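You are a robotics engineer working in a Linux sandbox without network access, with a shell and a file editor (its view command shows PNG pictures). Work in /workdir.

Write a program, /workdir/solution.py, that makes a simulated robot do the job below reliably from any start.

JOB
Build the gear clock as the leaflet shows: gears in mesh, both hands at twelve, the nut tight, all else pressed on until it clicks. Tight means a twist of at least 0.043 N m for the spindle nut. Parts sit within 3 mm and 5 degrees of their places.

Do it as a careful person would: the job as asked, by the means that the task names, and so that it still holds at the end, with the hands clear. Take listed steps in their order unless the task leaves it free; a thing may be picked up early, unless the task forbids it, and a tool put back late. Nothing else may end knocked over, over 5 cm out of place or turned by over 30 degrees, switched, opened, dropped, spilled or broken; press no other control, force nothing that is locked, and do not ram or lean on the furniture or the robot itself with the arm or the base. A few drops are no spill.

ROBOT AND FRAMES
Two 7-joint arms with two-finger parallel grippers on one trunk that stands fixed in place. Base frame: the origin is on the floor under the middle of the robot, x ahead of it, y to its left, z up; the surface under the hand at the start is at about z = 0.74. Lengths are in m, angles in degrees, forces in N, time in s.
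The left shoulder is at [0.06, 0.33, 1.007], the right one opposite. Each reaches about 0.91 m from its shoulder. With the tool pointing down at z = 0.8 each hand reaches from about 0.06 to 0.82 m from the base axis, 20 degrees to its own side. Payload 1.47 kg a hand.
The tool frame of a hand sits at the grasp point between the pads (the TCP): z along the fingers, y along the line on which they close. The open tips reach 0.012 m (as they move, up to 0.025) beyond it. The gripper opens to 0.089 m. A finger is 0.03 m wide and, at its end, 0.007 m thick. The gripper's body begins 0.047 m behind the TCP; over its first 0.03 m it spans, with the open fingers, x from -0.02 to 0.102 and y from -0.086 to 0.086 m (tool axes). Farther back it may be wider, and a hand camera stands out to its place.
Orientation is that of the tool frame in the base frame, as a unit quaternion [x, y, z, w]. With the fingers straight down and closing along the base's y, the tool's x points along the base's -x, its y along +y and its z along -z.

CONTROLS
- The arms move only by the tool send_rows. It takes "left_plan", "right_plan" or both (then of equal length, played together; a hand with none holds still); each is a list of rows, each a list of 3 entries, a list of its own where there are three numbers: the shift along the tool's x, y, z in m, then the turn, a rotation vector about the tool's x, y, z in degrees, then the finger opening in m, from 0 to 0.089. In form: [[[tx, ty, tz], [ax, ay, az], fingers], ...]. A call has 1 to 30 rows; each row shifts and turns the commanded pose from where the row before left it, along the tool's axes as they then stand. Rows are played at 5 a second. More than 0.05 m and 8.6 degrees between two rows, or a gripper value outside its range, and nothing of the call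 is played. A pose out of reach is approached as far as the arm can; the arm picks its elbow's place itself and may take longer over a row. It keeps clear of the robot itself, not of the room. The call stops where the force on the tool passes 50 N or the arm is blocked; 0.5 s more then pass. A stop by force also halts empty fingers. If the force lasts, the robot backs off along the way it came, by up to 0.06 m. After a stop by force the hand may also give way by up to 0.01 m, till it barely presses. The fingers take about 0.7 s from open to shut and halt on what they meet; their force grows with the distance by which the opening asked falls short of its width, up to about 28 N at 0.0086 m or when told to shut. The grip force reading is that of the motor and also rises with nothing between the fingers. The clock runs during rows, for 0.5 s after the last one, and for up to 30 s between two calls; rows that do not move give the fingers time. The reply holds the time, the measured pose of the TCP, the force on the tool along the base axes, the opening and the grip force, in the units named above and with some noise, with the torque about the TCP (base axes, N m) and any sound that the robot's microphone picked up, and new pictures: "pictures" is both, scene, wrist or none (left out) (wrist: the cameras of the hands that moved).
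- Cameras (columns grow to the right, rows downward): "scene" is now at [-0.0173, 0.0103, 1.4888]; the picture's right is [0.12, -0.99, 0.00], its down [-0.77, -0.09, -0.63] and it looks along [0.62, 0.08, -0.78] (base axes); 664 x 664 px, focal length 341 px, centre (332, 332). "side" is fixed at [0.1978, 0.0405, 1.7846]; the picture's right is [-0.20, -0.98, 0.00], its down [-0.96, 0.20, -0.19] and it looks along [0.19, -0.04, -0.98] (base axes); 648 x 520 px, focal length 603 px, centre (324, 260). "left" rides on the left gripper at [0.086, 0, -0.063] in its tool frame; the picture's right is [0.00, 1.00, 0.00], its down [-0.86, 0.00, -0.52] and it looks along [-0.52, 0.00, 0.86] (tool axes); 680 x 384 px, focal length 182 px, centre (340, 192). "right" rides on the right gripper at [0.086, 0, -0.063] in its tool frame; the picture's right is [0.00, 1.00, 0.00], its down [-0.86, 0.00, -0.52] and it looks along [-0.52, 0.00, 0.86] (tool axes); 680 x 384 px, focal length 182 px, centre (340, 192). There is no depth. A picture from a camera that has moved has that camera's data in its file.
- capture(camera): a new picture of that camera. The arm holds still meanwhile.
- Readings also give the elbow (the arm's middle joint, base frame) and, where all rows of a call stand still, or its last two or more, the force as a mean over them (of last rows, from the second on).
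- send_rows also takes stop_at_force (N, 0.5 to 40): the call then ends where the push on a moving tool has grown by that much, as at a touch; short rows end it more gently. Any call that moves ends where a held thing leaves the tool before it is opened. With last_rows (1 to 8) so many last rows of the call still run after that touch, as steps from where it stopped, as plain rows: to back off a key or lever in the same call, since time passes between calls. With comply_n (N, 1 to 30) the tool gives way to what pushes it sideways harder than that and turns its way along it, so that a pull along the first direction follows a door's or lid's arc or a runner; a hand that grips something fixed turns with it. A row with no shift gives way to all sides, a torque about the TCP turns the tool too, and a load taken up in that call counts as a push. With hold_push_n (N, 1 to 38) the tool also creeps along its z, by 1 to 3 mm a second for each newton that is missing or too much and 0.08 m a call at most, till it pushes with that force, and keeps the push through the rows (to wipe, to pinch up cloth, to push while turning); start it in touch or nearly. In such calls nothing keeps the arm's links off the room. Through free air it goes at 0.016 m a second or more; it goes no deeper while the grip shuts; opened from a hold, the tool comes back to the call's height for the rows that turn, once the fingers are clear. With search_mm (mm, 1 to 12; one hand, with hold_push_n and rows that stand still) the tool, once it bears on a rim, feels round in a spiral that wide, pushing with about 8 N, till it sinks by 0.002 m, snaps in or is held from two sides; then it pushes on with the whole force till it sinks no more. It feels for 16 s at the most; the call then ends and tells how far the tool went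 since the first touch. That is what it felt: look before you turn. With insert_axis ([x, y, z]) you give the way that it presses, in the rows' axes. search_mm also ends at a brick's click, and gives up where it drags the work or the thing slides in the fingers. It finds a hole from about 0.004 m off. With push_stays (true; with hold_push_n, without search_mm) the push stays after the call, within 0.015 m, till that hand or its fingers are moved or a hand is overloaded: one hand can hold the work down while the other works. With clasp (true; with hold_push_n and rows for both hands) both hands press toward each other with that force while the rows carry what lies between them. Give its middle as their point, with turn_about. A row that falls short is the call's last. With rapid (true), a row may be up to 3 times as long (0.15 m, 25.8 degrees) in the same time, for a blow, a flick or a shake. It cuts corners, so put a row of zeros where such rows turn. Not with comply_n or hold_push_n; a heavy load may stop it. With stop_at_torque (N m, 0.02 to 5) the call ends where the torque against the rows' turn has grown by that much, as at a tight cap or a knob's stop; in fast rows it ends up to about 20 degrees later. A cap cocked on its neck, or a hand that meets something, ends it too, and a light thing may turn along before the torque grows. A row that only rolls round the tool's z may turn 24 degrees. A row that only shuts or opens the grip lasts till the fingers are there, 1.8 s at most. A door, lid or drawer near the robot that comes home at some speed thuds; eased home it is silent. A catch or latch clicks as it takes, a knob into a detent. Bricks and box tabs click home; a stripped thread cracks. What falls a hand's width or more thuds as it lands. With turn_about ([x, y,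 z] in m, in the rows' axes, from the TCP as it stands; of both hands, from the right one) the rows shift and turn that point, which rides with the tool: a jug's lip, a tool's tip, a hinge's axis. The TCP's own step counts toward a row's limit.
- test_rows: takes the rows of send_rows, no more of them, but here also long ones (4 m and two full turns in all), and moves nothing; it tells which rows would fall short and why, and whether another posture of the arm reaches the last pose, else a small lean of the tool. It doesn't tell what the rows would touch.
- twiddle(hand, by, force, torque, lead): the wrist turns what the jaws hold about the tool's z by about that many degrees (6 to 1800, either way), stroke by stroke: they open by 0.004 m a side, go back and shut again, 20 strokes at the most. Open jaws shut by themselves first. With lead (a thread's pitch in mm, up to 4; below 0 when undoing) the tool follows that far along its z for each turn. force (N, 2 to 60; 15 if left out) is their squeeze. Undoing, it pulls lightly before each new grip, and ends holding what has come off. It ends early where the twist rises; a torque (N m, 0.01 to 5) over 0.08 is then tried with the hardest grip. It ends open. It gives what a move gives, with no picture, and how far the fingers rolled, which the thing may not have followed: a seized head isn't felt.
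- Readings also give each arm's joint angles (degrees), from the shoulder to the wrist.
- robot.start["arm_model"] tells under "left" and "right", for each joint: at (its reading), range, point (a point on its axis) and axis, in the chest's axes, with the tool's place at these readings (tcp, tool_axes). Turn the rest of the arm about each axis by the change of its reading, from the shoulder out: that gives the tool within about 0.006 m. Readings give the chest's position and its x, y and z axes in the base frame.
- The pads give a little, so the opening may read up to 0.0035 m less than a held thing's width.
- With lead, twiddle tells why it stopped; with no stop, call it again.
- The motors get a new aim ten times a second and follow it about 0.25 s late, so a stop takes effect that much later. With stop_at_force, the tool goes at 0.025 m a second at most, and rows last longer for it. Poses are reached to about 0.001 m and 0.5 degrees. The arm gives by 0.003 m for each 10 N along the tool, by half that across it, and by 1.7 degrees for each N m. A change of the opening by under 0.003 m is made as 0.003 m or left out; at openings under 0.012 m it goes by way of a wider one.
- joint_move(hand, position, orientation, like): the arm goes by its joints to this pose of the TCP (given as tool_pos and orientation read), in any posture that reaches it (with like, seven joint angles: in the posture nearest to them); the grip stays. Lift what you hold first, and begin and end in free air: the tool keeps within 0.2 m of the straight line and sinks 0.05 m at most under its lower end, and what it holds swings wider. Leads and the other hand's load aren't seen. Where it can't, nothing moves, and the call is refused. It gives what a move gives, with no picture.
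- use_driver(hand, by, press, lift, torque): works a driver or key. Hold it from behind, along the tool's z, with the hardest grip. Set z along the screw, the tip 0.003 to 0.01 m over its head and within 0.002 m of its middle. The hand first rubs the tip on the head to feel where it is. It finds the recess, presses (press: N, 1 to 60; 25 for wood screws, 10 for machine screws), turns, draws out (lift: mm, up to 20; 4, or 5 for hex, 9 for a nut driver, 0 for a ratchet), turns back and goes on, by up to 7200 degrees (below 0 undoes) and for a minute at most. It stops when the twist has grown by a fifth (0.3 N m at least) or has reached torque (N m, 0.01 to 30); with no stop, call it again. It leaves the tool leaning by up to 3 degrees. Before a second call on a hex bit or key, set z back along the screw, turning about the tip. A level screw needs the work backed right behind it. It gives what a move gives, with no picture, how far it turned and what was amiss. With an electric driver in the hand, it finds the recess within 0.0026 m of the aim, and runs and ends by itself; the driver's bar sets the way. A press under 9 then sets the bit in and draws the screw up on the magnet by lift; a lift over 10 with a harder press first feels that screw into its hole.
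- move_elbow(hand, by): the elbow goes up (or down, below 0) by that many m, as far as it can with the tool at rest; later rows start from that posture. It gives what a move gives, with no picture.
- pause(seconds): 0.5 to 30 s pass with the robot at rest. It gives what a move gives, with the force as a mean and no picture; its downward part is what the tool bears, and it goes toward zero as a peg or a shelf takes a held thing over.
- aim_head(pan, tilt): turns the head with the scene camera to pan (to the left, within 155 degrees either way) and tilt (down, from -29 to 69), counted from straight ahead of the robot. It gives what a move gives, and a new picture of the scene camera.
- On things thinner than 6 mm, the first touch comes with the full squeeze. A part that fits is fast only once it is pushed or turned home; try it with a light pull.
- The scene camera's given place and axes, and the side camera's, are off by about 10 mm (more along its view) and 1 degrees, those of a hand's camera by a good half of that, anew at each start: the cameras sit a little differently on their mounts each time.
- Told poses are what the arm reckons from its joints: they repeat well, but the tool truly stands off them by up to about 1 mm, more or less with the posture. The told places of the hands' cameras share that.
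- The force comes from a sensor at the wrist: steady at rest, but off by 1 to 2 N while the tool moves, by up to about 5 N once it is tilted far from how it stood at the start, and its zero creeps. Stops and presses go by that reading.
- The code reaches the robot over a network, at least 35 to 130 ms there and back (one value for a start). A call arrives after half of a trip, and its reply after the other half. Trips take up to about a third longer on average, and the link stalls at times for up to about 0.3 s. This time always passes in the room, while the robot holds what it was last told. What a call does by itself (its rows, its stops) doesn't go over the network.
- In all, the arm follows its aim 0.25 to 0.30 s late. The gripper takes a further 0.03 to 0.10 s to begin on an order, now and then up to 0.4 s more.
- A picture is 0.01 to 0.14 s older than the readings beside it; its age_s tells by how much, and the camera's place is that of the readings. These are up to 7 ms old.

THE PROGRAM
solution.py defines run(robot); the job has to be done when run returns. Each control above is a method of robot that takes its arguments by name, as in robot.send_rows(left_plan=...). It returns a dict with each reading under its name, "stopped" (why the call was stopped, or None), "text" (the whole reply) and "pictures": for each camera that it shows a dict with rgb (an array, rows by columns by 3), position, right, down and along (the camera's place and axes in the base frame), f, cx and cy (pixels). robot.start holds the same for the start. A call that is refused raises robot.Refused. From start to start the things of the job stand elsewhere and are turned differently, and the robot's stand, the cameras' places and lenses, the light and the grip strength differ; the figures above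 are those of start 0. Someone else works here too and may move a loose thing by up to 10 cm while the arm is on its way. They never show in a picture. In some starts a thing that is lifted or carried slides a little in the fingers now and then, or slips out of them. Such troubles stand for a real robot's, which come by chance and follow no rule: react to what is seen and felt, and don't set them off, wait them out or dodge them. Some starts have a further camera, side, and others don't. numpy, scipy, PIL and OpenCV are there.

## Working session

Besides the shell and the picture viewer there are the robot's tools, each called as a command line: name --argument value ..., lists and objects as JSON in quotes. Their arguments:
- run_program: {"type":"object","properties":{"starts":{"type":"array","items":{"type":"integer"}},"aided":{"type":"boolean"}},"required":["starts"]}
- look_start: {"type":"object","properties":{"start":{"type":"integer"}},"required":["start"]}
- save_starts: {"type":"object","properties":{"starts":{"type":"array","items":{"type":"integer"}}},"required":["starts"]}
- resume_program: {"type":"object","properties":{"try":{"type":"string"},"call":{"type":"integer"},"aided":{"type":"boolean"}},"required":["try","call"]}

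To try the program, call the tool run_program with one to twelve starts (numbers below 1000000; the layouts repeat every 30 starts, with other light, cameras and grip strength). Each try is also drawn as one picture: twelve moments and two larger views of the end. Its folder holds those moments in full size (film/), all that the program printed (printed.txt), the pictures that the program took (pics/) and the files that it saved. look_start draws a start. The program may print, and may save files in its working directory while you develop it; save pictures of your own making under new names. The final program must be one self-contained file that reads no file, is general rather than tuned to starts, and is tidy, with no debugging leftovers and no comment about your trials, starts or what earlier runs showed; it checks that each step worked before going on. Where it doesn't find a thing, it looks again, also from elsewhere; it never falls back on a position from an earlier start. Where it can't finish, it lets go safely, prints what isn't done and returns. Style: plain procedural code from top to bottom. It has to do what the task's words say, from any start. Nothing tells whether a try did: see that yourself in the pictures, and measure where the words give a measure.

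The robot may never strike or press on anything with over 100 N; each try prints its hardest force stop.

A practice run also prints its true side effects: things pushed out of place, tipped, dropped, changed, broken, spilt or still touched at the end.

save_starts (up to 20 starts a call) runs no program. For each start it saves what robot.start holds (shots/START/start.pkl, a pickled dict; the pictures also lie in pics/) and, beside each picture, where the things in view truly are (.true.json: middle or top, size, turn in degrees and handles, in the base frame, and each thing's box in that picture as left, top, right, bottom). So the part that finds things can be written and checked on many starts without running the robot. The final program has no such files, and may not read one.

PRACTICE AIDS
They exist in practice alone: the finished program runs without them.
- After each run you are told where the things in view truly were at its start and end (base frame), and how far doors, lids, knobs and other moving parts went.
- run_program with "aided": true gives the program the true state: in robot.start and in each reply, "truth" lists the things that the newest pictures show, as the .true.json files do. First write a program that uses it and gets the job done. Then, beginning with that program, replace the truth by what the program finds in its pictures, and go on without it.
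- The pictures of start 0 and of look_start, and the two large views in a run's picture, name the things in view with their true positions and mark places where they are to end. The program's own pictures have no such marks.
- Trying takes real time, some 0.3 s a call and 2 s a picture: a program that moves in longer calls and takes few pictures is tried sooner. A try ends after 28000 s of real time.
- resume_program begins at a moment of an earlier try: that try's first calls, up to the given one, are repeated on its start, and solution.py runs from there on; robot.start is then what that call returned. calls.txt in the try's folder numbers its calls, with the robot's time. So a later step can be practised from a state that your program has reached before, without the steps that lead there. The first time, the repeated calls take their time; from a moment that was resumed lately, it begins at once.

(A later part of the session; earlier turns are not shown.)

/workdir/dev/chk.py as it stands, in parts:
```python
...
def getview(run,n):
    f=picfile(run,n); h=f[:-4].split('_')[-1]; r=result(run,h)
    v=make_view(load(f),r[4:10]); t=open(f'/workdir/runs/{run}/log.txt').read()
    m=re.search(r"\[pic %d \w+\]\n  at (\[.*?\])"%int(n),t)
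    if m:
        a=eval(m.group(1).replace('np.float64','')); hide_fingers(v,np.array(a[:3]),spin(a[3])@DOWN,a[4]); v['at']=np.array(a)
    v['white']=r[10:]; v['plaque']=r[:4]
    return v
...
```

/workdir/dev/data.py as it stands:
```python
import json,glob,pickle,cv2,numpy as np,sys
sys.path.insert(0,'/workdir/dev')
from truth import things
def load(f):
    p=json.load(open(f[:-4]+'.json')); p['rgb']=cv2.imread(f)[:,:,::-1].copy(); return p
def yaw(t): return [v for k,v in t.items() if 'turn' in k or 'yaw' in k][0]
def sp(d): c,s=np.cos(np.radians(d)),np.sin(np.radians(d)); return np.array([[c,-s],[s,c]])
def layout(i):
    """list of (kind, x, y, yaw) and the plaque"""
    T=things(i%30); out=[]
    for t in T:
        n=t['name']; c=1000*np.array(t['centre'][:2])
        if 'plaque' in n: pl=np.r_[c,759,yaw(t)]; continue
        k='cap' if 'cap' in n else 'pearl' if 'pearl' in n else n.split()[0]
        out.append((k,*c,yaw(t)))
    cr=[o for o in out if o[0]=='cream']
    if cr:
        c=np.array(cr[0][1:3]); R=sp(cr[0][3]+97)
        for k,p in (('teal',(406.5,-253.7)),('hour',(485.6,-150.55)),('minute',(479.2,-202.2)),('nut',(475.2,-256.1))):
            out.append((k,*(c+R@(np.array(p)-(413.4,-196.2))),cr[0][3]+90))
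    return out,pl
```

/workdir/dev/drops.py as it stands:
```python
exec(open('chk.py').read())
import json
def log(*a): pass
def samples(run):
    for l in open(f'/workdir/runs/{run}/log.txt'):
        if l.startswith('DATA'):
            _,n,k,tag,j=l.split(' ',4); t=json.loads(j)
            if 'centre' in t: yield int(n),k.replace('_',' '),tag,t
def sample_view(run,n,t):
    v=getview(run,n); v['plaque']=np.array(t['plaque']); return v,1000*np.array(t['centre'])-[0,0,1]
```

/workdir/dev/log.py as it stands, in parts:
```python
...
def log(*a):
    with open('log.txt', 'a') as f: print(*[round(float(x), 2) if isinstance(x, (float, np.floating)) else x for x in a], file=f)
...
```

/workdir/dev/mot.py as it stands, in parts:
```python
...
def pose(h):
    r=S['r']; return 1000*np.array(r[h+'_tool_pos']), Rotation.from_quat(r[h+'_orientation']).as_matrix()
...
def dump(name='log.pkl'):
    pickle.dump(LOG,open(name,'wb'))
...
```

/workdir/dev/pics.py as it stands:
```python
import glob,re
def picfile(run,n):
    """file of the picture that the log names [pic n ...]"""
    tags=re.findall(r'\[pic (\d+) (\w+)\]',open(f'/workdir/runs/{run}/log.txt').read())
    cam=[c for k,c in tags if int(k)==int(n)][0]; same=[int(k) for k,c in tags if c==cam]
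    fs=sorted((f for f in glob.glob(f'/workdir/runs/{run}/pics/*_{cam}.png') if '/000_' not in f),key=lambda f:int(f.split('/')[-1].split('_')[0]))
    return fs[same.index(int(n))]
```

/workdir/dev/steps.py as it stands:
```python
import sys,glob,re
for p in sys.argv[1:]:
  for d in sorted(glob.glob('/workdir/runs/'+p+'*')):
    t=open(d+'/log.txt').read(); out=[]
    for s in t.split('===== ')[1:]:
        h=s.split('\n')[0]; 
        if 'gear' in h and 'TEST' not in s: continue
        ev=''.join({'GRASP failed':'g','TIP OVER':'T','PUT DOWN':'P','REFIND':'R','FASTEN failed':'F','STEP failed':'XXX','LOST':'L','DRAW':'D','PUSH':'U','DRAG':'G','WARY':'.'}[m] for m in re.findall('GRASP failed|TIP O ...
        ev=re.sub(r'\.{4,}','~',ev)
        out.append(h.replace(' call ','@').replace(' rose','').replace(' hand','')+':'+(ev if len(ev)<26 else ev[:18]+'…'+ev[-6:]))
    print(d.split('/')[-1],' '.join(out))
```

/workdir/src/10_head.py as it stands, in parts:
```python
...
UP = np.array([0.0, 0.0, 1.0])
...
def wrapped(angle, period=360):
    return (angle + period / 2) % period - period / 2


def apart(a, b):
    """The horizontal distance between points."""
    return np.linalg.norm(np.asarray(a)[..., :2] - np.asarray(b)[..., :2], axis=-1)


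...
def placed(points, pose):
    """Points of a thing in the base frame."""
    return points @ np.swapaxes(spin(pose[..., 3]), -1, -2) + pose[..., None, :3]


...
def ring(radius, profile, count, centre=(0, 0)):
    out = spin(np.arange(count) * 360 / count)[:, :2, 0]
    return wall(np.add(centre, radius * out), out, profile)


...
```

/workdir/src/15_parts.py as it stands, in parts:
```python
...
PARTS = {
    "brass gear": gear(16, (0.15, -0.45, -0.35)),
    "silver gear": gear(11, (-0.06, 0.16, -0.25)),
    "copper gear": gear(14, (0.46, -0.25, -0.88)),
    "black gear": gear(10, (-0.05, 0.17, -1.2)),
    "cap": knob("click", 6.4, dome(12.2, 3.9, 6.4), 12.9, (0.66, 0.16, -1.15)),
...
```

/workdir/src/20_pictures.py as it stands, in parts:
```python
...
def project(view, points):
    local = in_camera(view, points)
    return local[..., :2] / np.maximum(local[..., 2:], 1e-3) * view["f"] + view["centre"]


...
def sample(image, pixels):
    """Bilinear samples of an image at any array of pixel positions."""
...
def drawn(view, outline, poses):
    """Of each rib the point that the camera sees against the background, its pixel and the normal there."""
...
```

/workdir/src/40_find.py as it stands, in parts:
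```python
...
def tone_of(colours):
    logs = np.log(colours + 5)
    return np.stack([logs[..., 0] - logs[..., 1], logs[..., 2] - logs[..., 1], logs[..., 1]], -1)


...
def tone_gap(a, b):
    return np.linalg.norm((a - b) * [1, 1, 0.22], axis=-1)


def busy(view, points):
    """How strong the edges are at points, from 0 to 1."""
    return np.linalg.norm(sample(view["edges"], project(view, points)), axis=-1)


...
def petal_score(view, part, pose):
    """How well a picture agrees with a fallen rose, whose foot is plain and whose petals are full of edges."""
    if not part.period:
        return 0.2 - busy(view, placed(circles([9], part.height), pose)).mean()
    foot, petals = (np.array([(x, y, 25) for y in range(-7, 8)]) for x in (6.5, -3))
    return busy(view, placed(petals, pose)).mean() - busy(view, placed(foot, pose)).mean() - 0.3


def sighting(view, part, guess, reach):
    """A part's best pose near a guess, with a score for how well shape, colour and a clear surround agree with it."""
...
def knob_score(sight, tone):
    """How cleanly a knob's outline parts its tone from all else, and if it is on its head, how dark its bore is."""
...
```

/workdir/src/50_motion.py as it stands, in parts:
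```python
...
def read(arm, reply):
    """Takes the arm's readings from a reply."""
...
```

```bash
cd /workdir; python3 dev/steps.py 048; for s in 2 5 15 27; do grep -E "=====|TEST DROP|identify|felt|grip|DRAG|top|doubtful|survey|FASTEN|TIP|PUT" runs/048_start$s/log.txt | awk '/===== cap/{p=1} p' | cut -c1-70 | tr '\n' '|' | sed 's/  */ /g; s/=====/\n=====/g' | cut -c1-1500 > /tmp/s$s.txt; done; cat /tmp/s2.txt; echo; cat /tmp/s5.txt
```

```text
048_start15 cap@180:L.L. cap@290:.PF~gg~gGggPTTLTTPTTgPT cap@933:...gPTFgPTTFT
048_start19 cap@168:LgggGPTTFPT cap@365:.LPTFggTgTT cap@573:.FPTFPTT
048_start2 cap@173:F.FgP cap@303:.FggTLgP cap@462:.FgggGTTPTFPT
048_start27 cap@259:FgPPPLT cap@431:.PF.PPPFgT cap@624:.PPF...TFgggGgTT
048_start5 cap@186:FgPL. cap@335:.FPFP cap@479:.FPTFT
048_start9 cap@175:LgPL. cap@284:.FgPF cap@401:.FgPFPPT

===== cap call 173| survey (0, 270) left | felt -0.03 yaw 45.72 shift 0| grip 12.9 [ 0.14 0.6 -28.4 -45.64] [536.66 377.72 745.3 ]|TEST DROP cap [488. -48.3 832. ]|FASTEN failed| identify [481.69 -49.25 752.06 268.28] 0.3 62 [1.04 0.47 1.31 1.32]| doubtful| survey (0, 270) left WARY| identify [491.09 377.7 745.36 0. ] 0.61 0 [1.92 1.29 1.63 1.56]| felt -0.06 yaw 46.31 shift 0| grip 12.9 [ -0.01 0.6 -27.5 -46.41] [491.09 377.7 745.3 ]|TEST DROP cap [488.7 -41.2 832.5]|FASTEN failed| identify [487.48 -15.29 758.07 0. ] 0.49 0 [1.64 1.09 1.32 1.31]| felt 4.63 yaw -4.93 shift 0| identify [487.37 -15.16 758.07 0. ] 0.49 0 [1.64 1.09 1.37 1.29]| felt 4.43 yaw 99.07 shift 0| grip 12.9 [ 0. 0.6 -31.43 -98.92] [487.37 -15.16 758.07]|PUT DOWN [417.57 227.81 745.5 ] 99.07| identify [418.04 226.98 745.37 0. ] 0.58 0 [1.88 1.26 1.54 1.5 ]| felt -0.27 yaw 22.95 shift 0| grip 12.9 [ 0.02 0.6 -28.4 -22.84] [418.06 226.98 745.1 ]|
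===== cap call 303| survey (0, 270) left WARY| identify [398.9 377.4 745.62 0. ] 0.59 0 [1.9 1.25 1.56 1.56]| felt -0.52 yaw 48.96 shift 0| grip 12.9 [ -0.11 0.6 -28.1 -48.77] [398.93 377.41 745.1 ]|TEST DROP cap [499.7 -63.7 832.4]|FASTEN failed| identify [481.62 -49.49 751.98 -89.37] 0.33 62 [1.02 0.5 1.32 1.32| doubtful| identify [493.65 -41.98 762.98 -0. ] 0.5 0 [1.53 0.92 1.27 1.36]| felt 4.82 yaw 0.38 shift 10.5| identify [493.94 -42.08 762.98 -0. ] 0.53 0 [1.56 0.92 1.39 1.35]| felt 11.32 yaw -31.44 shift 10.5| identify [494.67 -43.63 757.98 -0. ] 0.39 0 [1.43 0.8 1.19 1.21]| felt 5.72 yaw 13.38 shift 10.5| grip 12.9 [ 10.93 0.6 -32.22 -13.44] [494.67 -43.63 757.98]|TIP OVER [462.97 41.75 760.28] -82.83 [ 0.03 -0.11 0.12] [ 0.17 -0.1| identify [462.11 41.01 754.28 -0. ] 0.67 0 [1.86 1.09 1.39 1.41]| felt -0.18 yaw 4.7 shift 0| grip 12.9 [ 0.3 0.6 -27.6 -4.7] [462.12 41. 760.1 ]|TEST DROP cap [463.8 -27.9 833.2]| identify [465.3 -7.02 751.98 -0. ] 0.57 0 [1.69 1.09 1.38 1.36]| felt 4.12 yaw -105.45 shift 0| identify [465.39 -7.13 751.98 -0. ] 0.52 0 [1.65 1.06 1.37 1.35]| felt 5.12 yaw 26.25 shift 0| grip 12.9 [ -0.34 0.6 -32.22 -26.35] [465.39 -7.13 757.98]|PUT DOWN [417.57 227.81 745.5 ] 26.25| identify [418.67 227.23 745.28 0. ] 0.58 0 [1.91 1.31 1.59 1.5 ]| felt -0.08 yaw 26.01 shift 0| grip 12.9 [ -0.05 0.6 -28.1 -26.01] [418.68 227.22 745.2 ]|
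===== cap call 462| survey (0, 270) left WARY| identify [444.94 377.4 745.38 0. ] 0.63 0 [1.97 1.31 1.6 1.59]| felt -0.28 yaw 45.02 shift 0| grip 12.9 [ -0.38 0.6 -28.3 -45.03] [444.96 377.4 745.1 ]|TEST DROP cap [448.9 -59.1 832.2]|FASTEN failed| identify [480.65 -46.73 752.19 -77.69] 0.38 62 [1.14 0.6 1.48 1.11| felt 15.31 yaw 10.15 shift 0| identify [480.43 -46.97 752.19 -77.16] 0.37 62 [1.17 0.53 1.47 1.35| felt 5.11 yaw -86.05 shift 10.5| !! None stopped in row 2 (right hand): the held thing left the tool| grip 0.0 [ 11.89 0.6 -36.21 8.7 ] [480.43 -46.97 758.19]| identify [476.93 -47.85 758.19 277.13] 0.53 62 [1.33 0.67 1.56 1.57| felt 5.61 yaw -101.91 shift 10.5| grip 0.0 [ 11.92 0.6 -36.21 378.89] [476.93 -47.85 758.19]|DRAG [476.93 -47.85 758.19 277.13] [476.93 -7.85 758.19]| top 12.21| identify [476.18 -35.28 763.19 0. ] 0.57 72 [1.55 1.98 1.28 1.28| felt 5.61 yaw -90.7 shift 10.5| grip 12.6 [ 10.28 0.6 -32.31 90.49] [476.18 -35.28 758.19]|TIP OVER [462.97 41.86 760.49] -82.82 [ 0.6 -0.01 0.2 ] [-0.16 0.0| identify [463.11 46.49 760.49 -0. ] 0.33 72 [1.28 1.66 1.06 1.08| felt -0.29 yaw 14.04 shift 10.5| grip 12.9 [ 10.49 0.6 -27.8 -14.01] [463.12 46.5 760.2 ]|TIP OVER [462.97 41.86 760.49] -82.82 [ 0.31 0.41 -0.15] [-0.14 -0.0| identify none [455.68 33.02 754.49 215.88] -0.11| identify [458.44 60.98 754.49 97.77] 0.6 62 [1.44 0.78 1.61 1.62]| felt -0.49 yaw -5.54 shift -10.5| grip 12.6 [-10.35 0.6 -27.8 103.28] [458.46 60.97 760. ]|PUT DOWN [462.97 41.86 760.49] -152


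===== cap call 186| survey (0, 270) left | felt 0.09 yaw 63.67 shift 0| grip 12.8 [ 0.4 0.6 -27.5 -63.76] [395.24 476.89 745.4 ]|TEST DROP cap [426.5 54.4 832.8]|FASTEN failed| identify [425.44 76.62 752. -0. ] 0.62 0 [1.85 1.27 1.5 1.51]| felt 4.8 yaw 3.26 shift 0| identify [425.52 76.83 752. -0. ] 0.66 0 [1.84 1.26 1.51 1.47]| felt 4.7 yaw 49.29 shift 0| grip 12.8 [ 0.37 0.6 -31.4 -49.29] [425.52 76.83 758. ]|PUT DOWN [368.28 327.27 745.6 ] 49.29| identify [369.04 326.33 739.3 -0. ] 0.62 0 [1.92 1.29 1.55 1.53]| felt 0.1 yaw 42.32 shift 0| grip 12.8 [ 0.18 0.6 -27.8 -42.45] [369.04 326.33 745.4 ]|TEST DROP cap [423.6 36.6 832.5]| identify [432.46 60.98 758. -0. ] 0.35 0 [1.28 0.74 1.24 1.21]| doubtful| survey (0, 270) left WARY| identify [441.27 477.27 745.3 0. ] 0.64 0 [1.98 1.34 1.6 1.62]| felt 0.1 yaw 66.12 shift 0| grip 12.8 [ -0.01 0.6 -27.7 -66.33] [441.27 477.27 745.4 ]|
===== cap call 335| survey (0, 270) left WARY| identify [487.25 477.39 739.45 -0. ] 0.63 0 [1.95 1.32 1.57 1.55]| felt -0.15 yaw 56.03 shift 0| grip 12.8 [ -0.09 0.6 -27.9 -56.05] [487.24 477.4 745.3 ]|TEST DROP cap [415.9 40.8 834.4]|FASTEN failed| identify [422.65 67.09 758.05 234.31] 0.51 62 [1.26 0.6 1.27 1.55| felt 4.55 yaw -12.94 shift -10.5| grip 13.2 [-10.31 0.6 -31.55 247.06] [422.65 67.09 758.05]|PUT DOWN [368.28 327.27 745.6 ] -177.06| identify none [362.22 335.41 745.35 41.48] -0.22| identify [357.06 343.43 739.35 -0. ] 0.63 0 [1.94 1.28 1.58 1.54]| felt -0.05 yaw 40.59 shift 0| grip 12.8 [ -0.59 0.6 -27.6 -40.71] [357.06 343.44 745.3 ]|TEST DROP cap [446. 48.4 833.2]|FASTEN failed| identify [421.58 66.02 758.26 254.27] 0.58 62 [1.37 0.7 1.42 1.75| felt 4.64 yaw -16.13 shift -10.5| grip 13.2 [-10.71 0.6 -31.54 270.37] [421.58 66.02 758.26]|PUT DOWN [368.28 327.27 745.6 ] -200.38| identify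 none [360.45 335.75 739.56 31.77] -0.16| identify [356.46 342.42 739.56 -0. ] 0.61 0 [1.91 1.26 1.57 1.53]| felt -0.46 yaw 43.4 shift 0| grip 12.8 [ -0.49 0.6 -28.4 -43.07] [356.46 342.45 745.1 ]|
===== cap call 479| survey (0, 270) left WARY| identify [349.18 476.87 745.22 0. ] 0.65 0 [1.98 1.32 1.61 1.58]| felt 0.08 yaw 67.92 shift 0| grip 12.8 [ -0.14 0.6 -28.3 -67.98] [349.18 476.86 745.3 ]|TEST DROP cap [441.3 22.9 832.8]|FASTEN failed| identify [421.08 64.63 758.08 252.91] 0.63 62 [1.45 0.76 1.45 1.76| felt 4.92 yaw -16.31 shift -10.5| grip 12.0 [-10.63 0.6 -31.62 269.35] [421.08 64.63 758.08]|PUT DOWN [368.28 327.27 745.6 ] -199.36| identify [367.9 326.99 739.38 29.83] 0.46 62 [1.36 0.77 1.58 1.45| felt -0.08 yaw 29.44 shift 10.5| grip 12.8 [ 10.21 0.6 -27.7 0.29] [367.9 327. 745.3]|TIP OVER [391. 188.87 760.38] 100.14 [ 0.28 0.35 -0.19] [0.18 0. | identify [391.07 192.95 754.38 -0. ] 0.51 0 [1.84 1.2 1.52 1.36]| felt 0.42 yaw 16.51 shift 0| grip 12.8 [ -0.32 0.6 -28.1 -16.44] [391.07 192.9 760.8 ]|TEST DROP cap [440.6 48.7 833. ]|FASTEN failed| identify [431.94 93.57 752.13 128.9 ] 0.54 62 [1.35 0.73 1.47 1.63| felt 5.07 yaw 118.56 shift 10.5| grip 9.7 [ 11.55 0.6 -34.17 10.4 ] [431.94 93.57 758.13]|TIP OVER [390.88 188.73 760.43] 100.11 [-0.25 -0.37 -0.26] [-0.01 -0.2| identify [389.56 191.72 754.43 -0. ] 0.55 0 [1.89 1.12 1.4 1.33]| felt 0.37 yaw 25.24 shift 0| grip 12.8 [ 0.35 0.6 -28.1 -25.07] [389.56 191.68 760.8 ]|
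```

```bash
cd /workdir/dev; cat > dbt.py <<'E'
import glob,re,sys,cv2,numpy as np
from pics import picfile
ims=[]
for f in sorted(sum([glob.glob('/workdir/runs/%s*/log.txt'%p) for p in sys.argv[2:]],[])):
    run=f.split('/')[-2]; seen=[]
    for s in open(f).read().split('===== ')[1:]:
        if sys.argv[1] not in s.split('\n')[0]: continue
        for m in re.finditer(r'\[pic (\d+) \w+\]\n  at [^\n]*\n   identify \[(.*?)\] (\S+) (\d+)[^\n]*\n   doubtful',s):
            p=np.array(m[2].split(),float)
            if any(np.linalg.norm(p[:2]-q[:2])<4 for q in seen): continue
            seen.append(p)
            im=cv2.resize(cv2.imread(picfile(run,m[1]))[20:160,270:410],None,fx=1.3,fy=1.3); cv2.putText(im,f'{run[1:3]}_{run[9:]}:{m[1]}',(2,14),0,.45,(0,255,255),1); cv2.putText(im,f'{m[3]} {m[4]}',(2,175),0,.6,(0,255,255),2); ims.append((float(m[3]),im))
ims=[i for _,i in sorted(ims,key=lambda x:-x[0])][:50]; print(len(ims))
while len(ims)%10: ims.append(ims[0]*0)
cv2.imwrite('a.png',np.vstack([np.hstack(ims[i:i+10]) for i in range(0,len(ims),10)]))
E
python3 dbt.py cap 038 039 047 048
```

```text
10
```

View /workdir/dev/a.png

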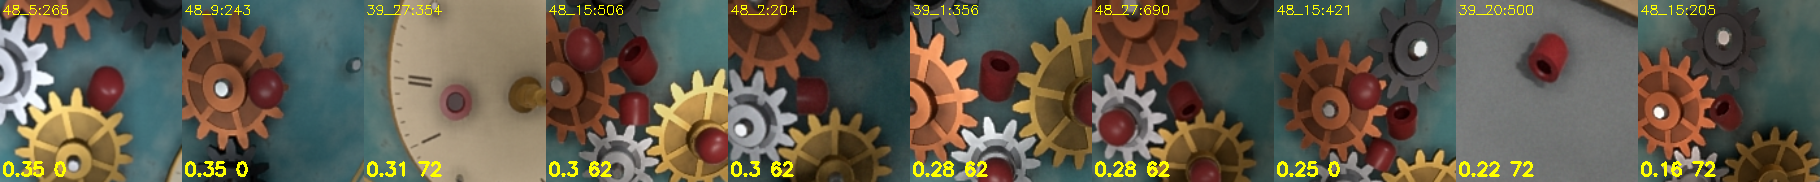

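```bash
cd /workdir/dev; for k in pearl nut "cream" pink brown teal; do python3 dbt.py $k 038 039 047 048 2>/dev/null && cp a.png d_$k.png; done; python3 - <<'E'
import cv2,numpy as np,os
ims=[cv2.imread(f'd_{k}.png')[:364] for k in 'pearl nut cream pink brown teal'.split() if os.path.exists(f'd_{k}.png')]
cv2.imwrite('a.png',np.vstack([np.pad(i,((0,8),(0,0),(0,0))) for i in ims])); print([i.shape for i in ims])
E
```

```text
50
13
25
10
50
42
[(364, 1820, 3), (364, 1820, 3), (364, 1820, 3), (182, 1820, 3), (364, 1820, 3), (364, 1820, 3)]
```

View /workdir/dev/a.png

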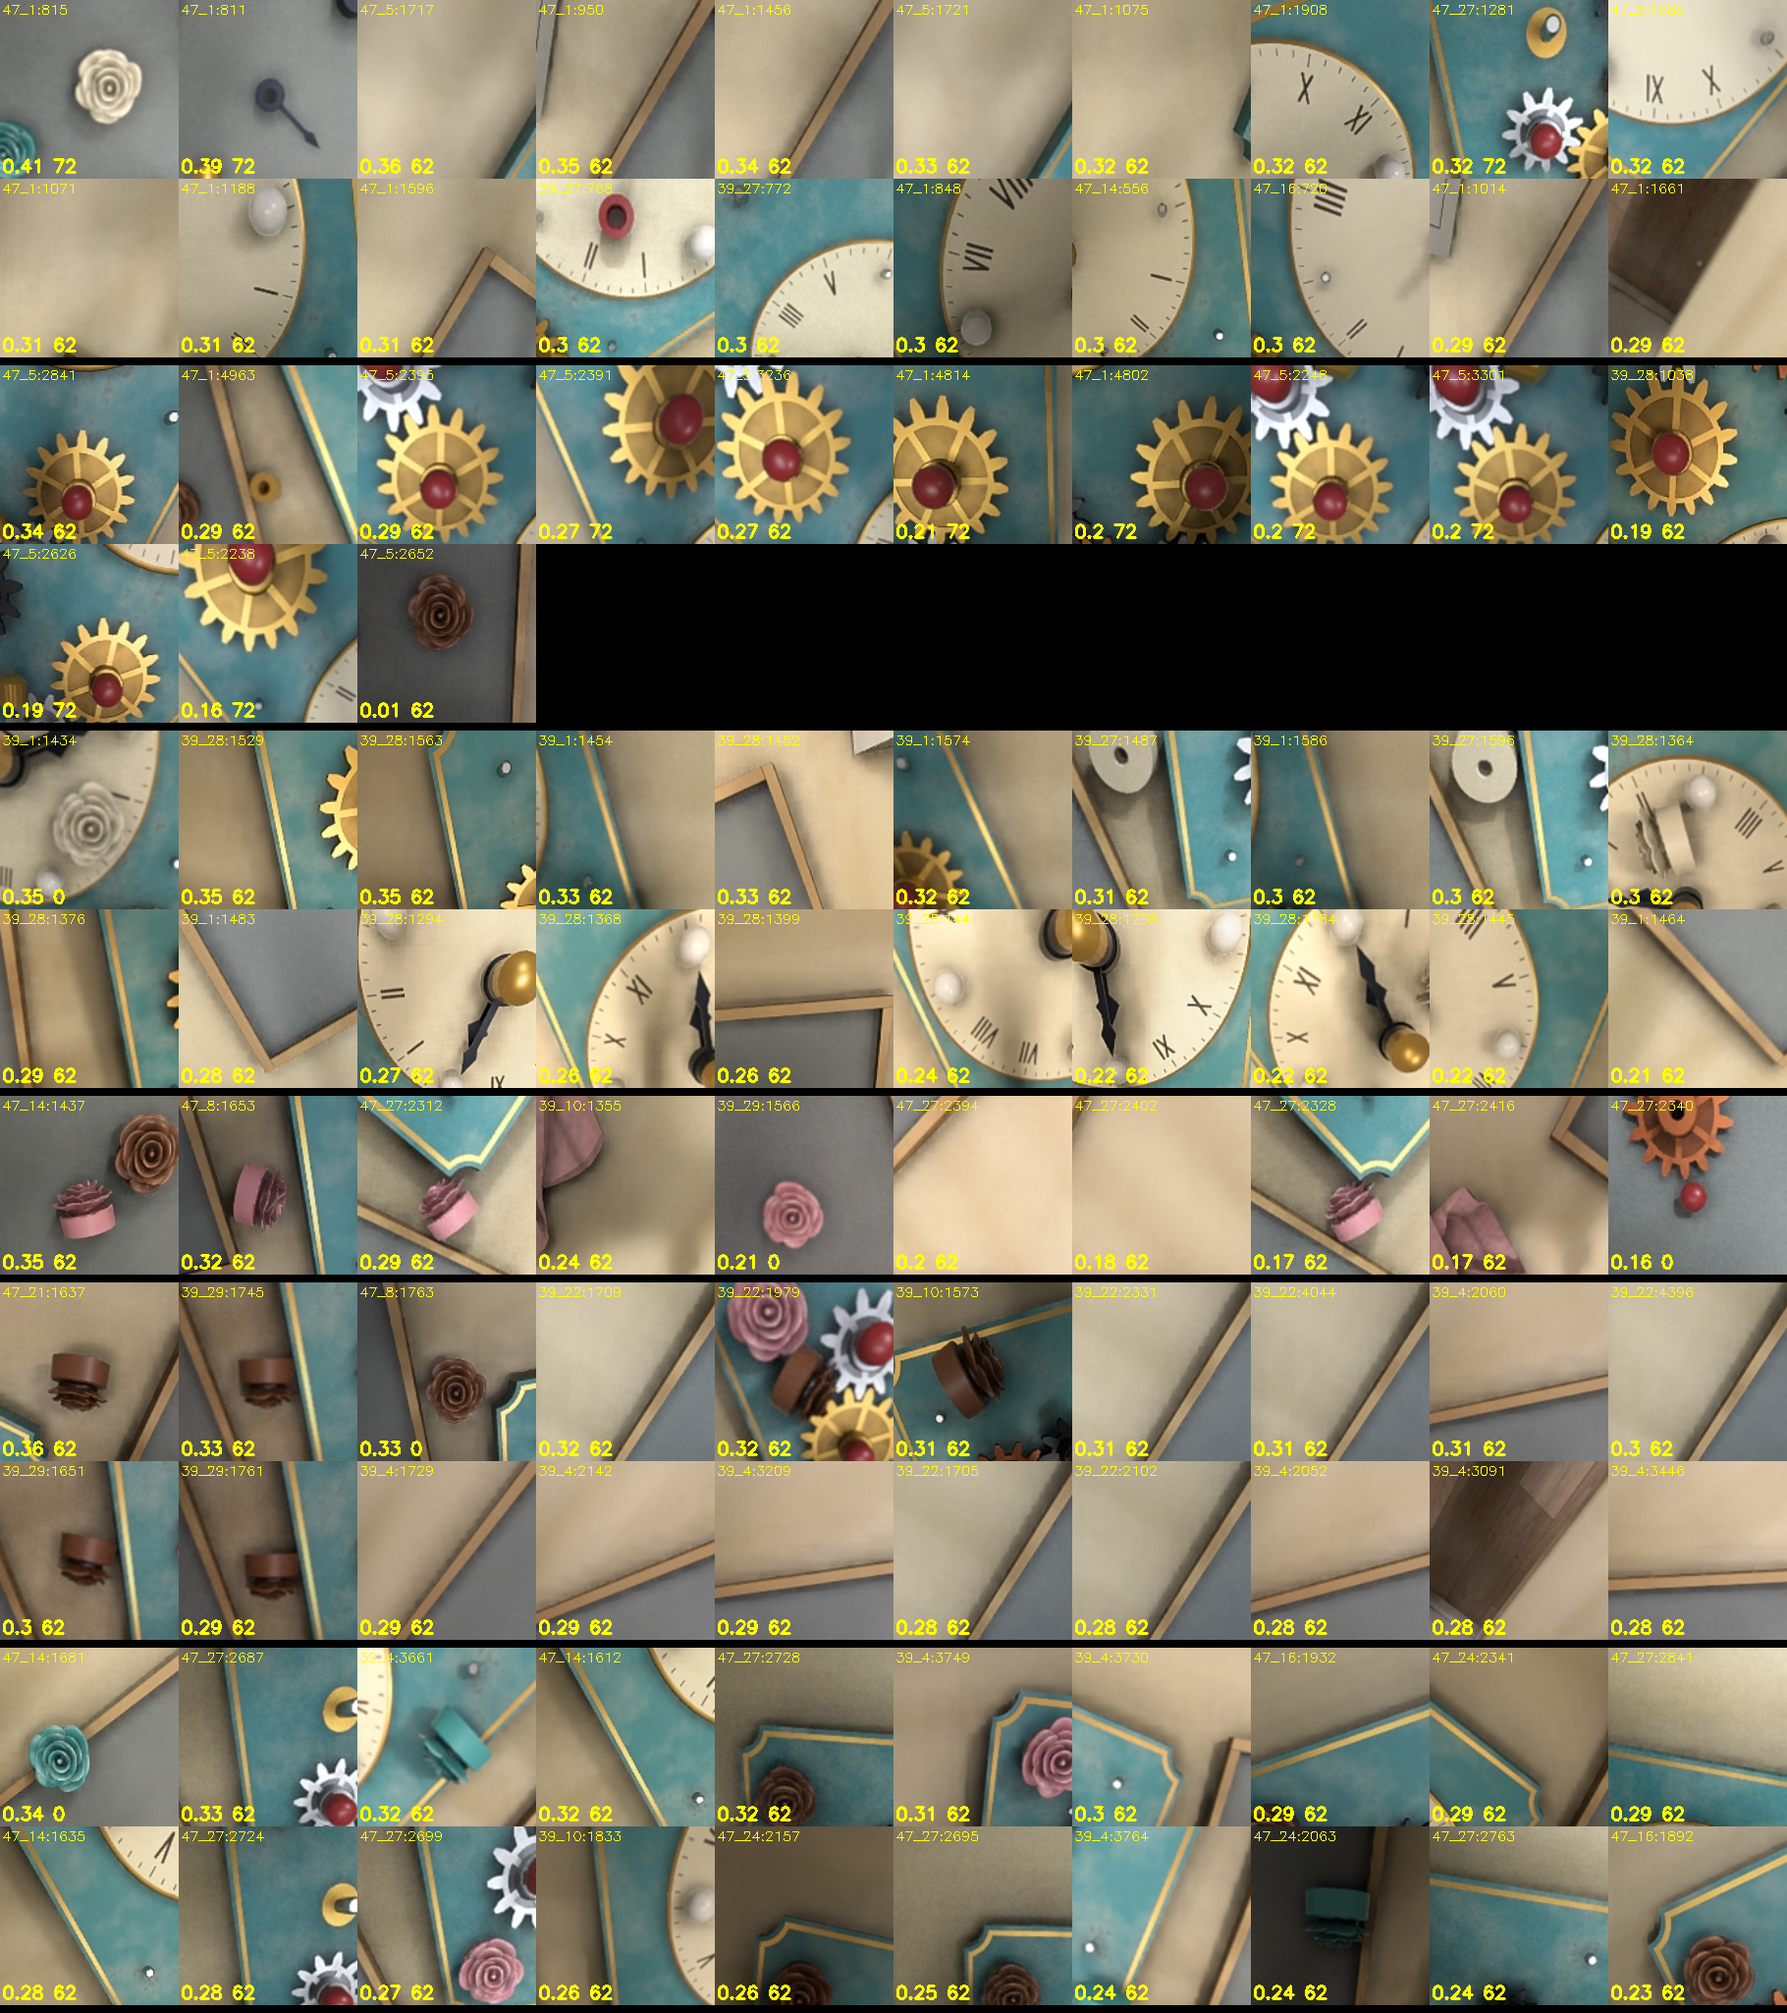

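```bash
cd /workdir/dev; cat lab.py | head -50; cat pics.py; nproc
```

```text
"""Collects identify pictures with the outcome of the grasp that followed."""
import re,glob,pickle,numpy as np
out=[]
for d in sorted(glob.glob('/workdir/runs/03[89]_*')+glob.glob('/workdir/runs/04*')):
    run=d.split('/')[-1]; t=open(d+'/log.txt').read(); plaque=None; idx=-1; done=[]; name=None; pic=None; cur=None
    for l in t.splitlines():
        if l.startswith('  plaque') and float(l.split()[-1])>25: plaque=[float(x) for x in re.search(r'\[(.*?)\]',l).group(1).split()]
        if l.startswith('====='): name=l[6:l.index(' call')]; call=int(l.split()[-1])
        m=re.match(r'  \[pic (\d+)',l)
        if m: pic=int(m.group(1)); cur=None
        m=re.match(r'   identify (none )?\[(.*?)\] (\S+) ?(\d*)',l)
        if m:
            cur=dict(run=run,pic=pic,name=name,call=call,plaque=plaque,pose=np.array([float(x) for x in m.group(2).split()]),score=float(m.group(3)),lean=int(m.group(4) or -1),none=bool(m.group(1)),felt=None,gap=None); out.append(cur)
        if cur is not None:
            m=re.match(r'  felt (\S+)',l)
            if m: cur['felt']=float(m.group(1))
            m=re.match(r'  grip (\S+)',l)
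            if m: cur['gap']=float(m.group(1))
pickle.dump(out,open('lab.pkl','wb'))
for nm in sorted({o['name'] for o in out}):
    T=[o['score'] for o in out if o['name']==nm and o['gap'] and o['gap']>8]; F=[o['score'] for o in out if o['name']==nm and o['gap'] is not None and o['gap']<3 and o['felt']<6]
    q=lambda x: np.round(np.percentile(x,[0,5,25,50,75,95,100]),2) if x else None
    print(nm,'true',len(T),q(T),'empty',len(F),q(F))
import glob,re
def picfile(run,n):
    """file of the picture that the log names [pic n ...]"""
    tags=re.findall(r'\[pic (\d+) (\w+)\]',open(f'/workdir/runs/{run}/log.txt').read())
    cam=[c for k,c in tags if int(k)==int(n)][0]; same=[int(k) for k,c in tags if c==cam]
    fs=sorted((f for f in glob.glob(f'/workdir/runs/{run}/pics/*_{cam}.png') if '/000_' not in f),key=lambda f:int(f.split('/')[-1].split('_')[0]))
    return fs[same.index(int(n))]
2
```

```bash
cd /workdir/dev; grep -l "lab.pkl" *.py; cat t40.py | head -40; cat core.py | head -30
```

```text
lab.py
t72.py
t73.py
exec(open('drops.py').read())
import pickle
# all close top views: (run, n, kind, point, true lean or None)
S=[]
for n,k,tag,t in samples('023_start0'):
    if tag in ('over','tipped','tray'):
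        v,p=sample_view('023_start0',n,t); S.append(['023_start0',n,k,np.r_[p[:2],t['foot_top_z'][0]*1000],0 if t['tilt']<30 else 72 if t['tilt']>120 else 62,v['plaque']])
for run in ('024_start11','024_start13','024_start24'):
    k=None
    for l in open(f'/workdir/runs/{run}/log.txt'):
        if l.startswith('====='): k=l[6:l.index(' call')]
        m=re.match(r'\s+\[pic (\d+)',l)
        if m: n=int(m.group(1))
        if l.startswith('  plaque'):
            q=np.array(l[l.index('[')+1:l.index(']')].split(),float)
            if int(l.split(']')[1].split()[2])>100: pl=q
        if 'identify' in l and k!='nut':
            q=np.array(l[l.index('[')+1:l.index(']')].split(),float); S.append([run,n,k,q[:3],None,pl])
pickle.dump(S,open('top.pkl','wb')); print(len(S))
ims=[]
for i,(run,n,k,p,true,pl) in enumerate(S):
    v=getview(run,n); c=project(v,p+[0,0,5]).astype(int); h=24 if 'rose' not in k else 42
    im=np.pad(np.clip(v['rgb'],0,255)[:,:,::-1],((60,60),(60,60),(0,0)))[np.clip(c[1],0,383)+60-h:np.clip(c[1],0,383)+60+h,np.clip(c[0],0,679)+60-h:np.clip(c[0],0,679)+60+h]
    im=cv2.resize(im.astype('u1'),(88,88),interpolation=cv2.INTER_CUBIC); cv2.putText(im,f"{i}{k[0]} {'' if true is None else true}",(1,11),0,.4,(255,0,0),1); ims.append(im)
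sheet(ims,16)
import cv2
import numpy as np
from scipy.spatial.transform import Rotation

UP = np.array([0.0, 0.0, 1.0])


def spin(degrees):
    """Rotation matrices about the vertical."""
    c, s = np.cos(np.radians(degrees)), np.sin(np.radians(degrees))
    o = np.zeros_like(c)
    return np.stack([c, -s, o, s, c, o, o, o, o + 1], -1).reshape(np.shape(c) + (3, 3))


def turned(rotvec):
    return Rotation.from_rotvec(rotvec, degrees=True).as_matrix()


def unit(v):
    return v / (np.linalg.norm(v, axis=-1, keepdims=True) + 1e-12)


def wall(points, normals, profile):
    """Outline of an upright wall: per point its outward normal and a rib of (inset, height) steps."""
    profile = np.array(list(profile) + [profile[-1]] * (6 - len(profile)), float)
    out = np.c_[unit(np.array(normals, float)), np.zeros(len(points))]
    foot = np.c_[points, np.zeros(len(points))]
    ribs = foot[:, None] - out[:, None] * profile[:, :1] + UP * profile[:, 1:]
    return np.concatenate([out[:, None], ribs], 1)
```

```bash
cd /workdir/dev; head -30 t73.py; grep -n "def getview" -A14 *.py | head -30; cat base.py | head
```

```text
# re-run identify on logged on-head cases
from chk import *
import pickle
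log=lambda *a:None
L=[o for o in pickle.load(open('lab.pkl','rb')) if 'gear' not in o['name'] and (o['lean']==72 and o['gap'] and o['gap']>8 or o['none'] and o['score']>.33)]
import collections; ch=collections.defaultdict(list)
for o in L:
    v=getview(o['run'],o['pic']); part=PARTS[o['name']]; pl=np.array(o['plaque'])
    s=identify(v,pl,part,np.r_[o['pose'][:2],ground_at(pl,o['pose'])])
    ch[o['name']].append(f"{o['score']:.2f}>{s.score:.2f}{'' if s.part.lean==72 else '!%d'%s.part.lean}" if s else f"{o['score']}>None")
for k in ch: print(k,*ch[k])
chk.py:10:def getview(run,n):
chk.py-11-    f=picfile(run,n); h=f[:-4].split('_')[-1]; r=result(run,h)
chk.py-12-    v=make_view(load(f),r[4:10]); t=open(f'/workdir/runs/{run}/log.txt').read()
chk.py-13-    m=re.search(r"\[pic %d \w+\]\n  at (\[.*?\])"%int(n),t)
chk.py-14-    if m:
chk.py-15-        a=eval(m.group(1).replace('np.float64','')); hide_fingers(v,np.array(a[:3]),spin(a[3])@DOWN,a[4]); v['at']=np.array(a)
chk.py-16-    v['white']=r[10:]; v['plaque']=r[:4]
chk.py-17-    return v
chk.py-18-def overlay(v,items,box=(200,90,480,290),sc=2.3,mask=True):
chk.py-19-    x0,y0,x1,y1=box
chk.py-20-    im=np.clip(v['rgb'],0,255)[:,:,::-1].copy()
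chk.py-21-    if mask: im[v['shown']<.5]+=[0,40,0]
chk.py-22-    im=cv2.resize(np.clip(im[y0:y1,x0:x1],0,255).astype('u1'),None,fx=sc,fy=sc,interpolation=cv2.INTER_CUBIC)
chk.py-23-    for o,p in items:
chk.py-24-        for q in drawn(v,o,np.array(p,float))[1]: cv2.circle(im,tuple(((q-[x0,y0]+.5)*sc).astype(int).tolist()),1,(0,0,255),-1)
import numpy as np, pickle, time
from scipy.spatial.transform import Rotation as Rot
DOWN = np.array([[-1.,0,0],[0,1,0],[0,0,-1]])
Z=[0,0,0]
CAM=np.array([0.086,0,-0.063])
def rz(d): return Rot.from_euler('z',d,degrees=True).as_matrix()
def ry(d): return Rot.from_euler('y',d,degrees=True).as_matrix()
def rx(d): return Rot.from_euler('x',d,degrees=True).as_matrix()
S={}
LOG=[]
```

```bash
cd /workdir/dev; head -9 chk.py; python3 lab.py >/dev/null; cat > t90.py <<'E'
from chk import *
import pickle,collections
log=lambda *a:None
L=[o for o in pickle.load(open('lab.pkl','rb')) if PARTS[o['name']].fallen and not o['none'] and o['plaque'] and o['run'][:3] in ('038','039','047','048')]
by=collections.defaultdict(list)
for o in L: by[o['run'],o['call']].append(o)
rows=[]
for k,os in by.items():
    part=PARTS[os[0]['name']]
    good=[o for o in os if o['gap'] and o['gap']>0.55*part.width]
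    for o in os:
        near=[g for g in good if apart(g['pose'],o['pose'])<7 and g['pic']>=o['pic']]
        far=all(apart(g['pose'],o['pose'])>25 for g in good)
        empty=any(apart(e['pose'],o['pose'])<7 and e['gap'] is not None and e['gap']<3 and e['felt']<3 for e in os)
        o['label']=1 if near else 0 if far and (empty or o['felt'] is None) else -1
        if o['label']<0: continue
        if sum(apart(r['pose'],o['pose'])<4 and r['run']==o['run'] and r['call']==o['call'] for r in rows[-80:])>1: continue
        rows.append(o)
print(len(rows),collections.Counter((o['name'],o['label']) for o in rows))
for o in rows:
    v=getview(o['run'],o['pic']); part=PARTS[o['name']]; pl=np.array(o['plaque'])
    p=[q for q in [part]+part.fallen if q.lean==o['lean']][0]
    s=max((sighting(v,p,np.r_[o['pose'][:2],o['pose'][2]+dz,o['pose'][3]],1.25) for dz in (0,)),key=lambda s:s.score)
    field=cv2.GaussianBlur(v['edges'],(0,0),0.3); _,px,nm=drawn(v,p.outline,s.pose); f=sample(field,px); x,y=nm[...,0],nm[...,1]
    o['agree']=f[...,0]*(x*x-y*y)+f[...,1]*2*x*y; o['normals']=p.outline[:,0,:2]; o['again']=s.score; o['tone']=s.tone
    sur,_,_=drawn(v,ring(p.radius+4,[(0,0),(0,0.8*p.height)],48),s.pose)
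    o['sur']=tone_of(sample(v['rgb'],project(v,placed(sur,s.pose))))-v['white']; o['crowd']=np.mean(busy(v,placed(sur,s.pose))>.5)
    o['face']=tone_of(sample(v['rgb'],project(v,placed(p.face,s.pose))))-v['white']
    o['petal']=petal_score(v,p,s.pose) if p.petals and p.lean else 0
    o['knob']=knob_score(s,s.tone+v['white']) if not p.petals else 0
    c=np.clip(project(v,s.pose[:3]+p.height/2*UP),-50,750).astype(int); h=44
    o['im']=np.pad(np.clip(v['rgb'],0,255)[:,:,::-1],((120,120),(120,120),(0,0)))[min(c[1],420)+120-h:min(c[1],420)+120+h,c[0]+120-h:c[0]+120+h].astype('u1')
pickle.dump(rows,open('feat.pkl','wb'))
E
time python3 t90.py
```

```text
import sys,re; sys.path.insert(0,'/workdir/dev')
for f in ('10_head','15_parts','20_pictures','30_plaque','40_find'): exec(open(f'/workdir/src/{f}.py').read())
from data import *
from pics import picfile
np.set_printoptions(suppress=True, linewidth=220, precision=2)
def log(*a): print(*a)
def result(run,h):
    l=[l for l in open(f'/workdir/runs/{run}/log.txt') if l.startswith('RESULT '+h)][-1]
    return np.array(eval(l[l.index('['):]))
1697 Counter({('cap', 1): 421, ('pearl', 1): 350, ('pearl', 0): 193, ('brown rose', 0): 149, ('teal rose', 0): 114, ('cream rose', 1): 101, ('pink rose', 1): 82, ('brown rose', 1): 71, ('teal rose', 1): 65, ('nut', 1): 61, ('cream rose', 0): 56, ('nut', 0): 17, ('cap', 0): 10, ('pink rose', 0): 7})
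real	1m32.755s
user	1m27.138s
sys	0m2.947s
```

```bash
cd /workdir/dev; cat > t91.py <<'E'
from chk import *
import pickle
R=pickle.load(open('feat.pkl','rb'))
def auc(a,b): return (np.subtract.outer(a,b)>0).mean()
def feats(o):
    n=o['normals']; ang=np.degrees(np.arctan2(n[:,1],n[:,0])); a=o['agree']
    sec=np.array([a[abs(wrapped(ang-c))<46].mean() for c in (0,90,180,270)])
    face=np.median(o['face'],0); d=tone_gap(o['sur'],face)
    return dict(score=o['again'],minsec=sec.min(),second=np.sort(sec)[1],mean=a.mean(),same=np.mean(d<.08),contrast=np.clip(d,0,.25).mean(),q25=min(np.percentile(d,25),.25),gap=tone_gap(o['tone'],PARTS[o['name']].tone),crowd=o['crowd'],petal=o['petal'],knob=o['knob'])
for o in R: o['f']=feats(o)
for kind in ('pearl','rose','nut'):
    T=[o for o in R if kind in o['name'] and o['label'] and o['again']<.45]; F=[o for o in R if kind in o['name'] and not o['label']]
    print(kind,len(T),len(F))
    for k in T[0]['f']:
        a,b=np.array([o['f'][k] for o in T]),np.array([o['f'][k] for o in F])
        print('  %-9s auc %.2f'%(k,auc(a,b)),np.percentile(a,[5,25,50,75,95]),np.percentile(b,[5,25,50,75,95]))
E
python3 t91.py
```

```text
pearl 84 193
  score     auc 0.86 [0.28 0.36 0.4  0.42 0.44] [0.16 0.24 0.27 0.3  0.47]
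  minsec    auc 0.84 [0.05 0.21 0.28 0.38 0.49] [-0.14 -0.07 -0.01  0.11  0.46]
  second    auc 0.84 [0.27 0.36 0.43 0.48 0.59] [-0.03  0.05  0.12  0.24  0.58]
  mean      auc 0.84 [0.37 0.43 0.46 0.5  0.58] [0.21 0.29 0.31 0.34 0.6 ]
  same      auc 0.03 [0.   0.   0.   0.   0.04] [0.   0.42 0.58 0.62 0.73]
  contrast  auc 0.71 [0.1  0.11 0.12 0.13 0.15] [0.07 0.09 0.1  0.13 0.2 ]
  q25       auc 0.81 [0.1  0.1  0.11 0.11 0.12] [0.01 0.01 0.01 0.04 0.19]
  gap       auc 0.16 [0.03 0.05 0.07 0.1  0.11] [0.06 0.1  0.11 0.12 0.21]
  crowd     auc 0.51 [0.04 0.18 0.27 0.36 0.5 ] [0.12 0.21 0.25 0.29 0.38]
  petal     auc 0.00 [0. 0. 0. 0. 0.] [0. 0. 0. 0. 0.]
  knob      auc 0.86 [0.61 0.75 0.79 0.85 0.93] [0.29 0.47 0.55 0.65 0.98]
rose 171 326
  score     auc 0.87 [0.24 0.33 0.38 0.42 0.44] [0.08 0.17 0.22 0.29 0.4 ]
  minsec    auc 0.94 [-0.1   0.14  0.27  0.35  0.44] [-0.25 -0.17 -0.1  -0.04  0.03]
  second    auc 0.94 [0.12 0.27 0.35 0.43 0.49] [-0.18 -0.09 -0.01  0.06  0.28]
  mean      auc 0.82 [0.26 0.34 0.39 0.45 0.5 ] [0.17 0.27 0.31 0.34 0.38]
  same      auc 0.23 [0.   0.   0.   0.09 0.8 ] [0.   0.04 0.29 0.46 0.62]
  contrast  auc 0.75 [0.07 0.17 0.25 0.25 0.25] [0.09 0.13 0.15 0.19 0.23]
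  q25       auc 0.74 [0.03 0.1  0.25 0.25 0.25] [0.04 0.06 0.08 0.14 0.24]
  gap       auc 0.16 [0.03 0.06 0.09 0.13 0.22] [0.06 0.14 0.27 0.34 0.41]
  crowd     auc 0.56 [0.   0.1  0.15 0.23 0.33] [0.04 0.08 0.12 0.17 0.29]
  petal     auc 0.39 [-0.06  0.    0.    0.09  0.25] [-0.15 -0.02  0.09  0.23  0.33]
  knob      auc 0.00 [0. 0. 0. 0. 0.] [0. 0. 0. 0. 0.]
nut 4 17
  score     auc 1.00 [0.36 0.37 0.38 0.4  0.43] [0.14 0.19 0.21 0.27 0.28]
  minsec    auc 0.88 [0.23 0.38 0.48 0.54 0.58] [0.06 0.12 0.19 0.25 0.41]
  second    auc 1.00 [0.48 0.49 0.52 0.58 0.63] [0.16 0.23 0.29 0.35 0.44]
  mean      auc 0.94 [0.47 0.54 0.58 0.62 0.66] [0.24 0.26 0.32 0.42 0.55]
  same      auc 0.00 [0. 0. 0. 0. 0.] [0.   0.08 0.21 0.31 0.42]
  contrast  auc 0.94 [0.25 0.25 0.25 0.25 0.25] [0.13 0.15 0.18 0.19 0.24]
  q25       auc 0.88 [0.25 0.25 0.25 0.25 0.25] [0.05 0.07 0.09 0.14 0.25]
  gap       auc 0.47 [0.09 0.09 0.1  0.12 0.19] [0.04 0.06 0.15 0.17 0.58]
  crowd     auc 0.62 [0.15 0.32 0.44 0.49 0.51] [0.16 0.21 0.25 0.42 0.47]
  petal     auc 0.00 [0. 0. 0. 0. 0.] [0. 0. 0. 0. 0.]
  knob      auc 0.93 [0.91 1.01 1.09 1.12 1.13] [0.26 0.5  0.63 0.89 0.92]
```

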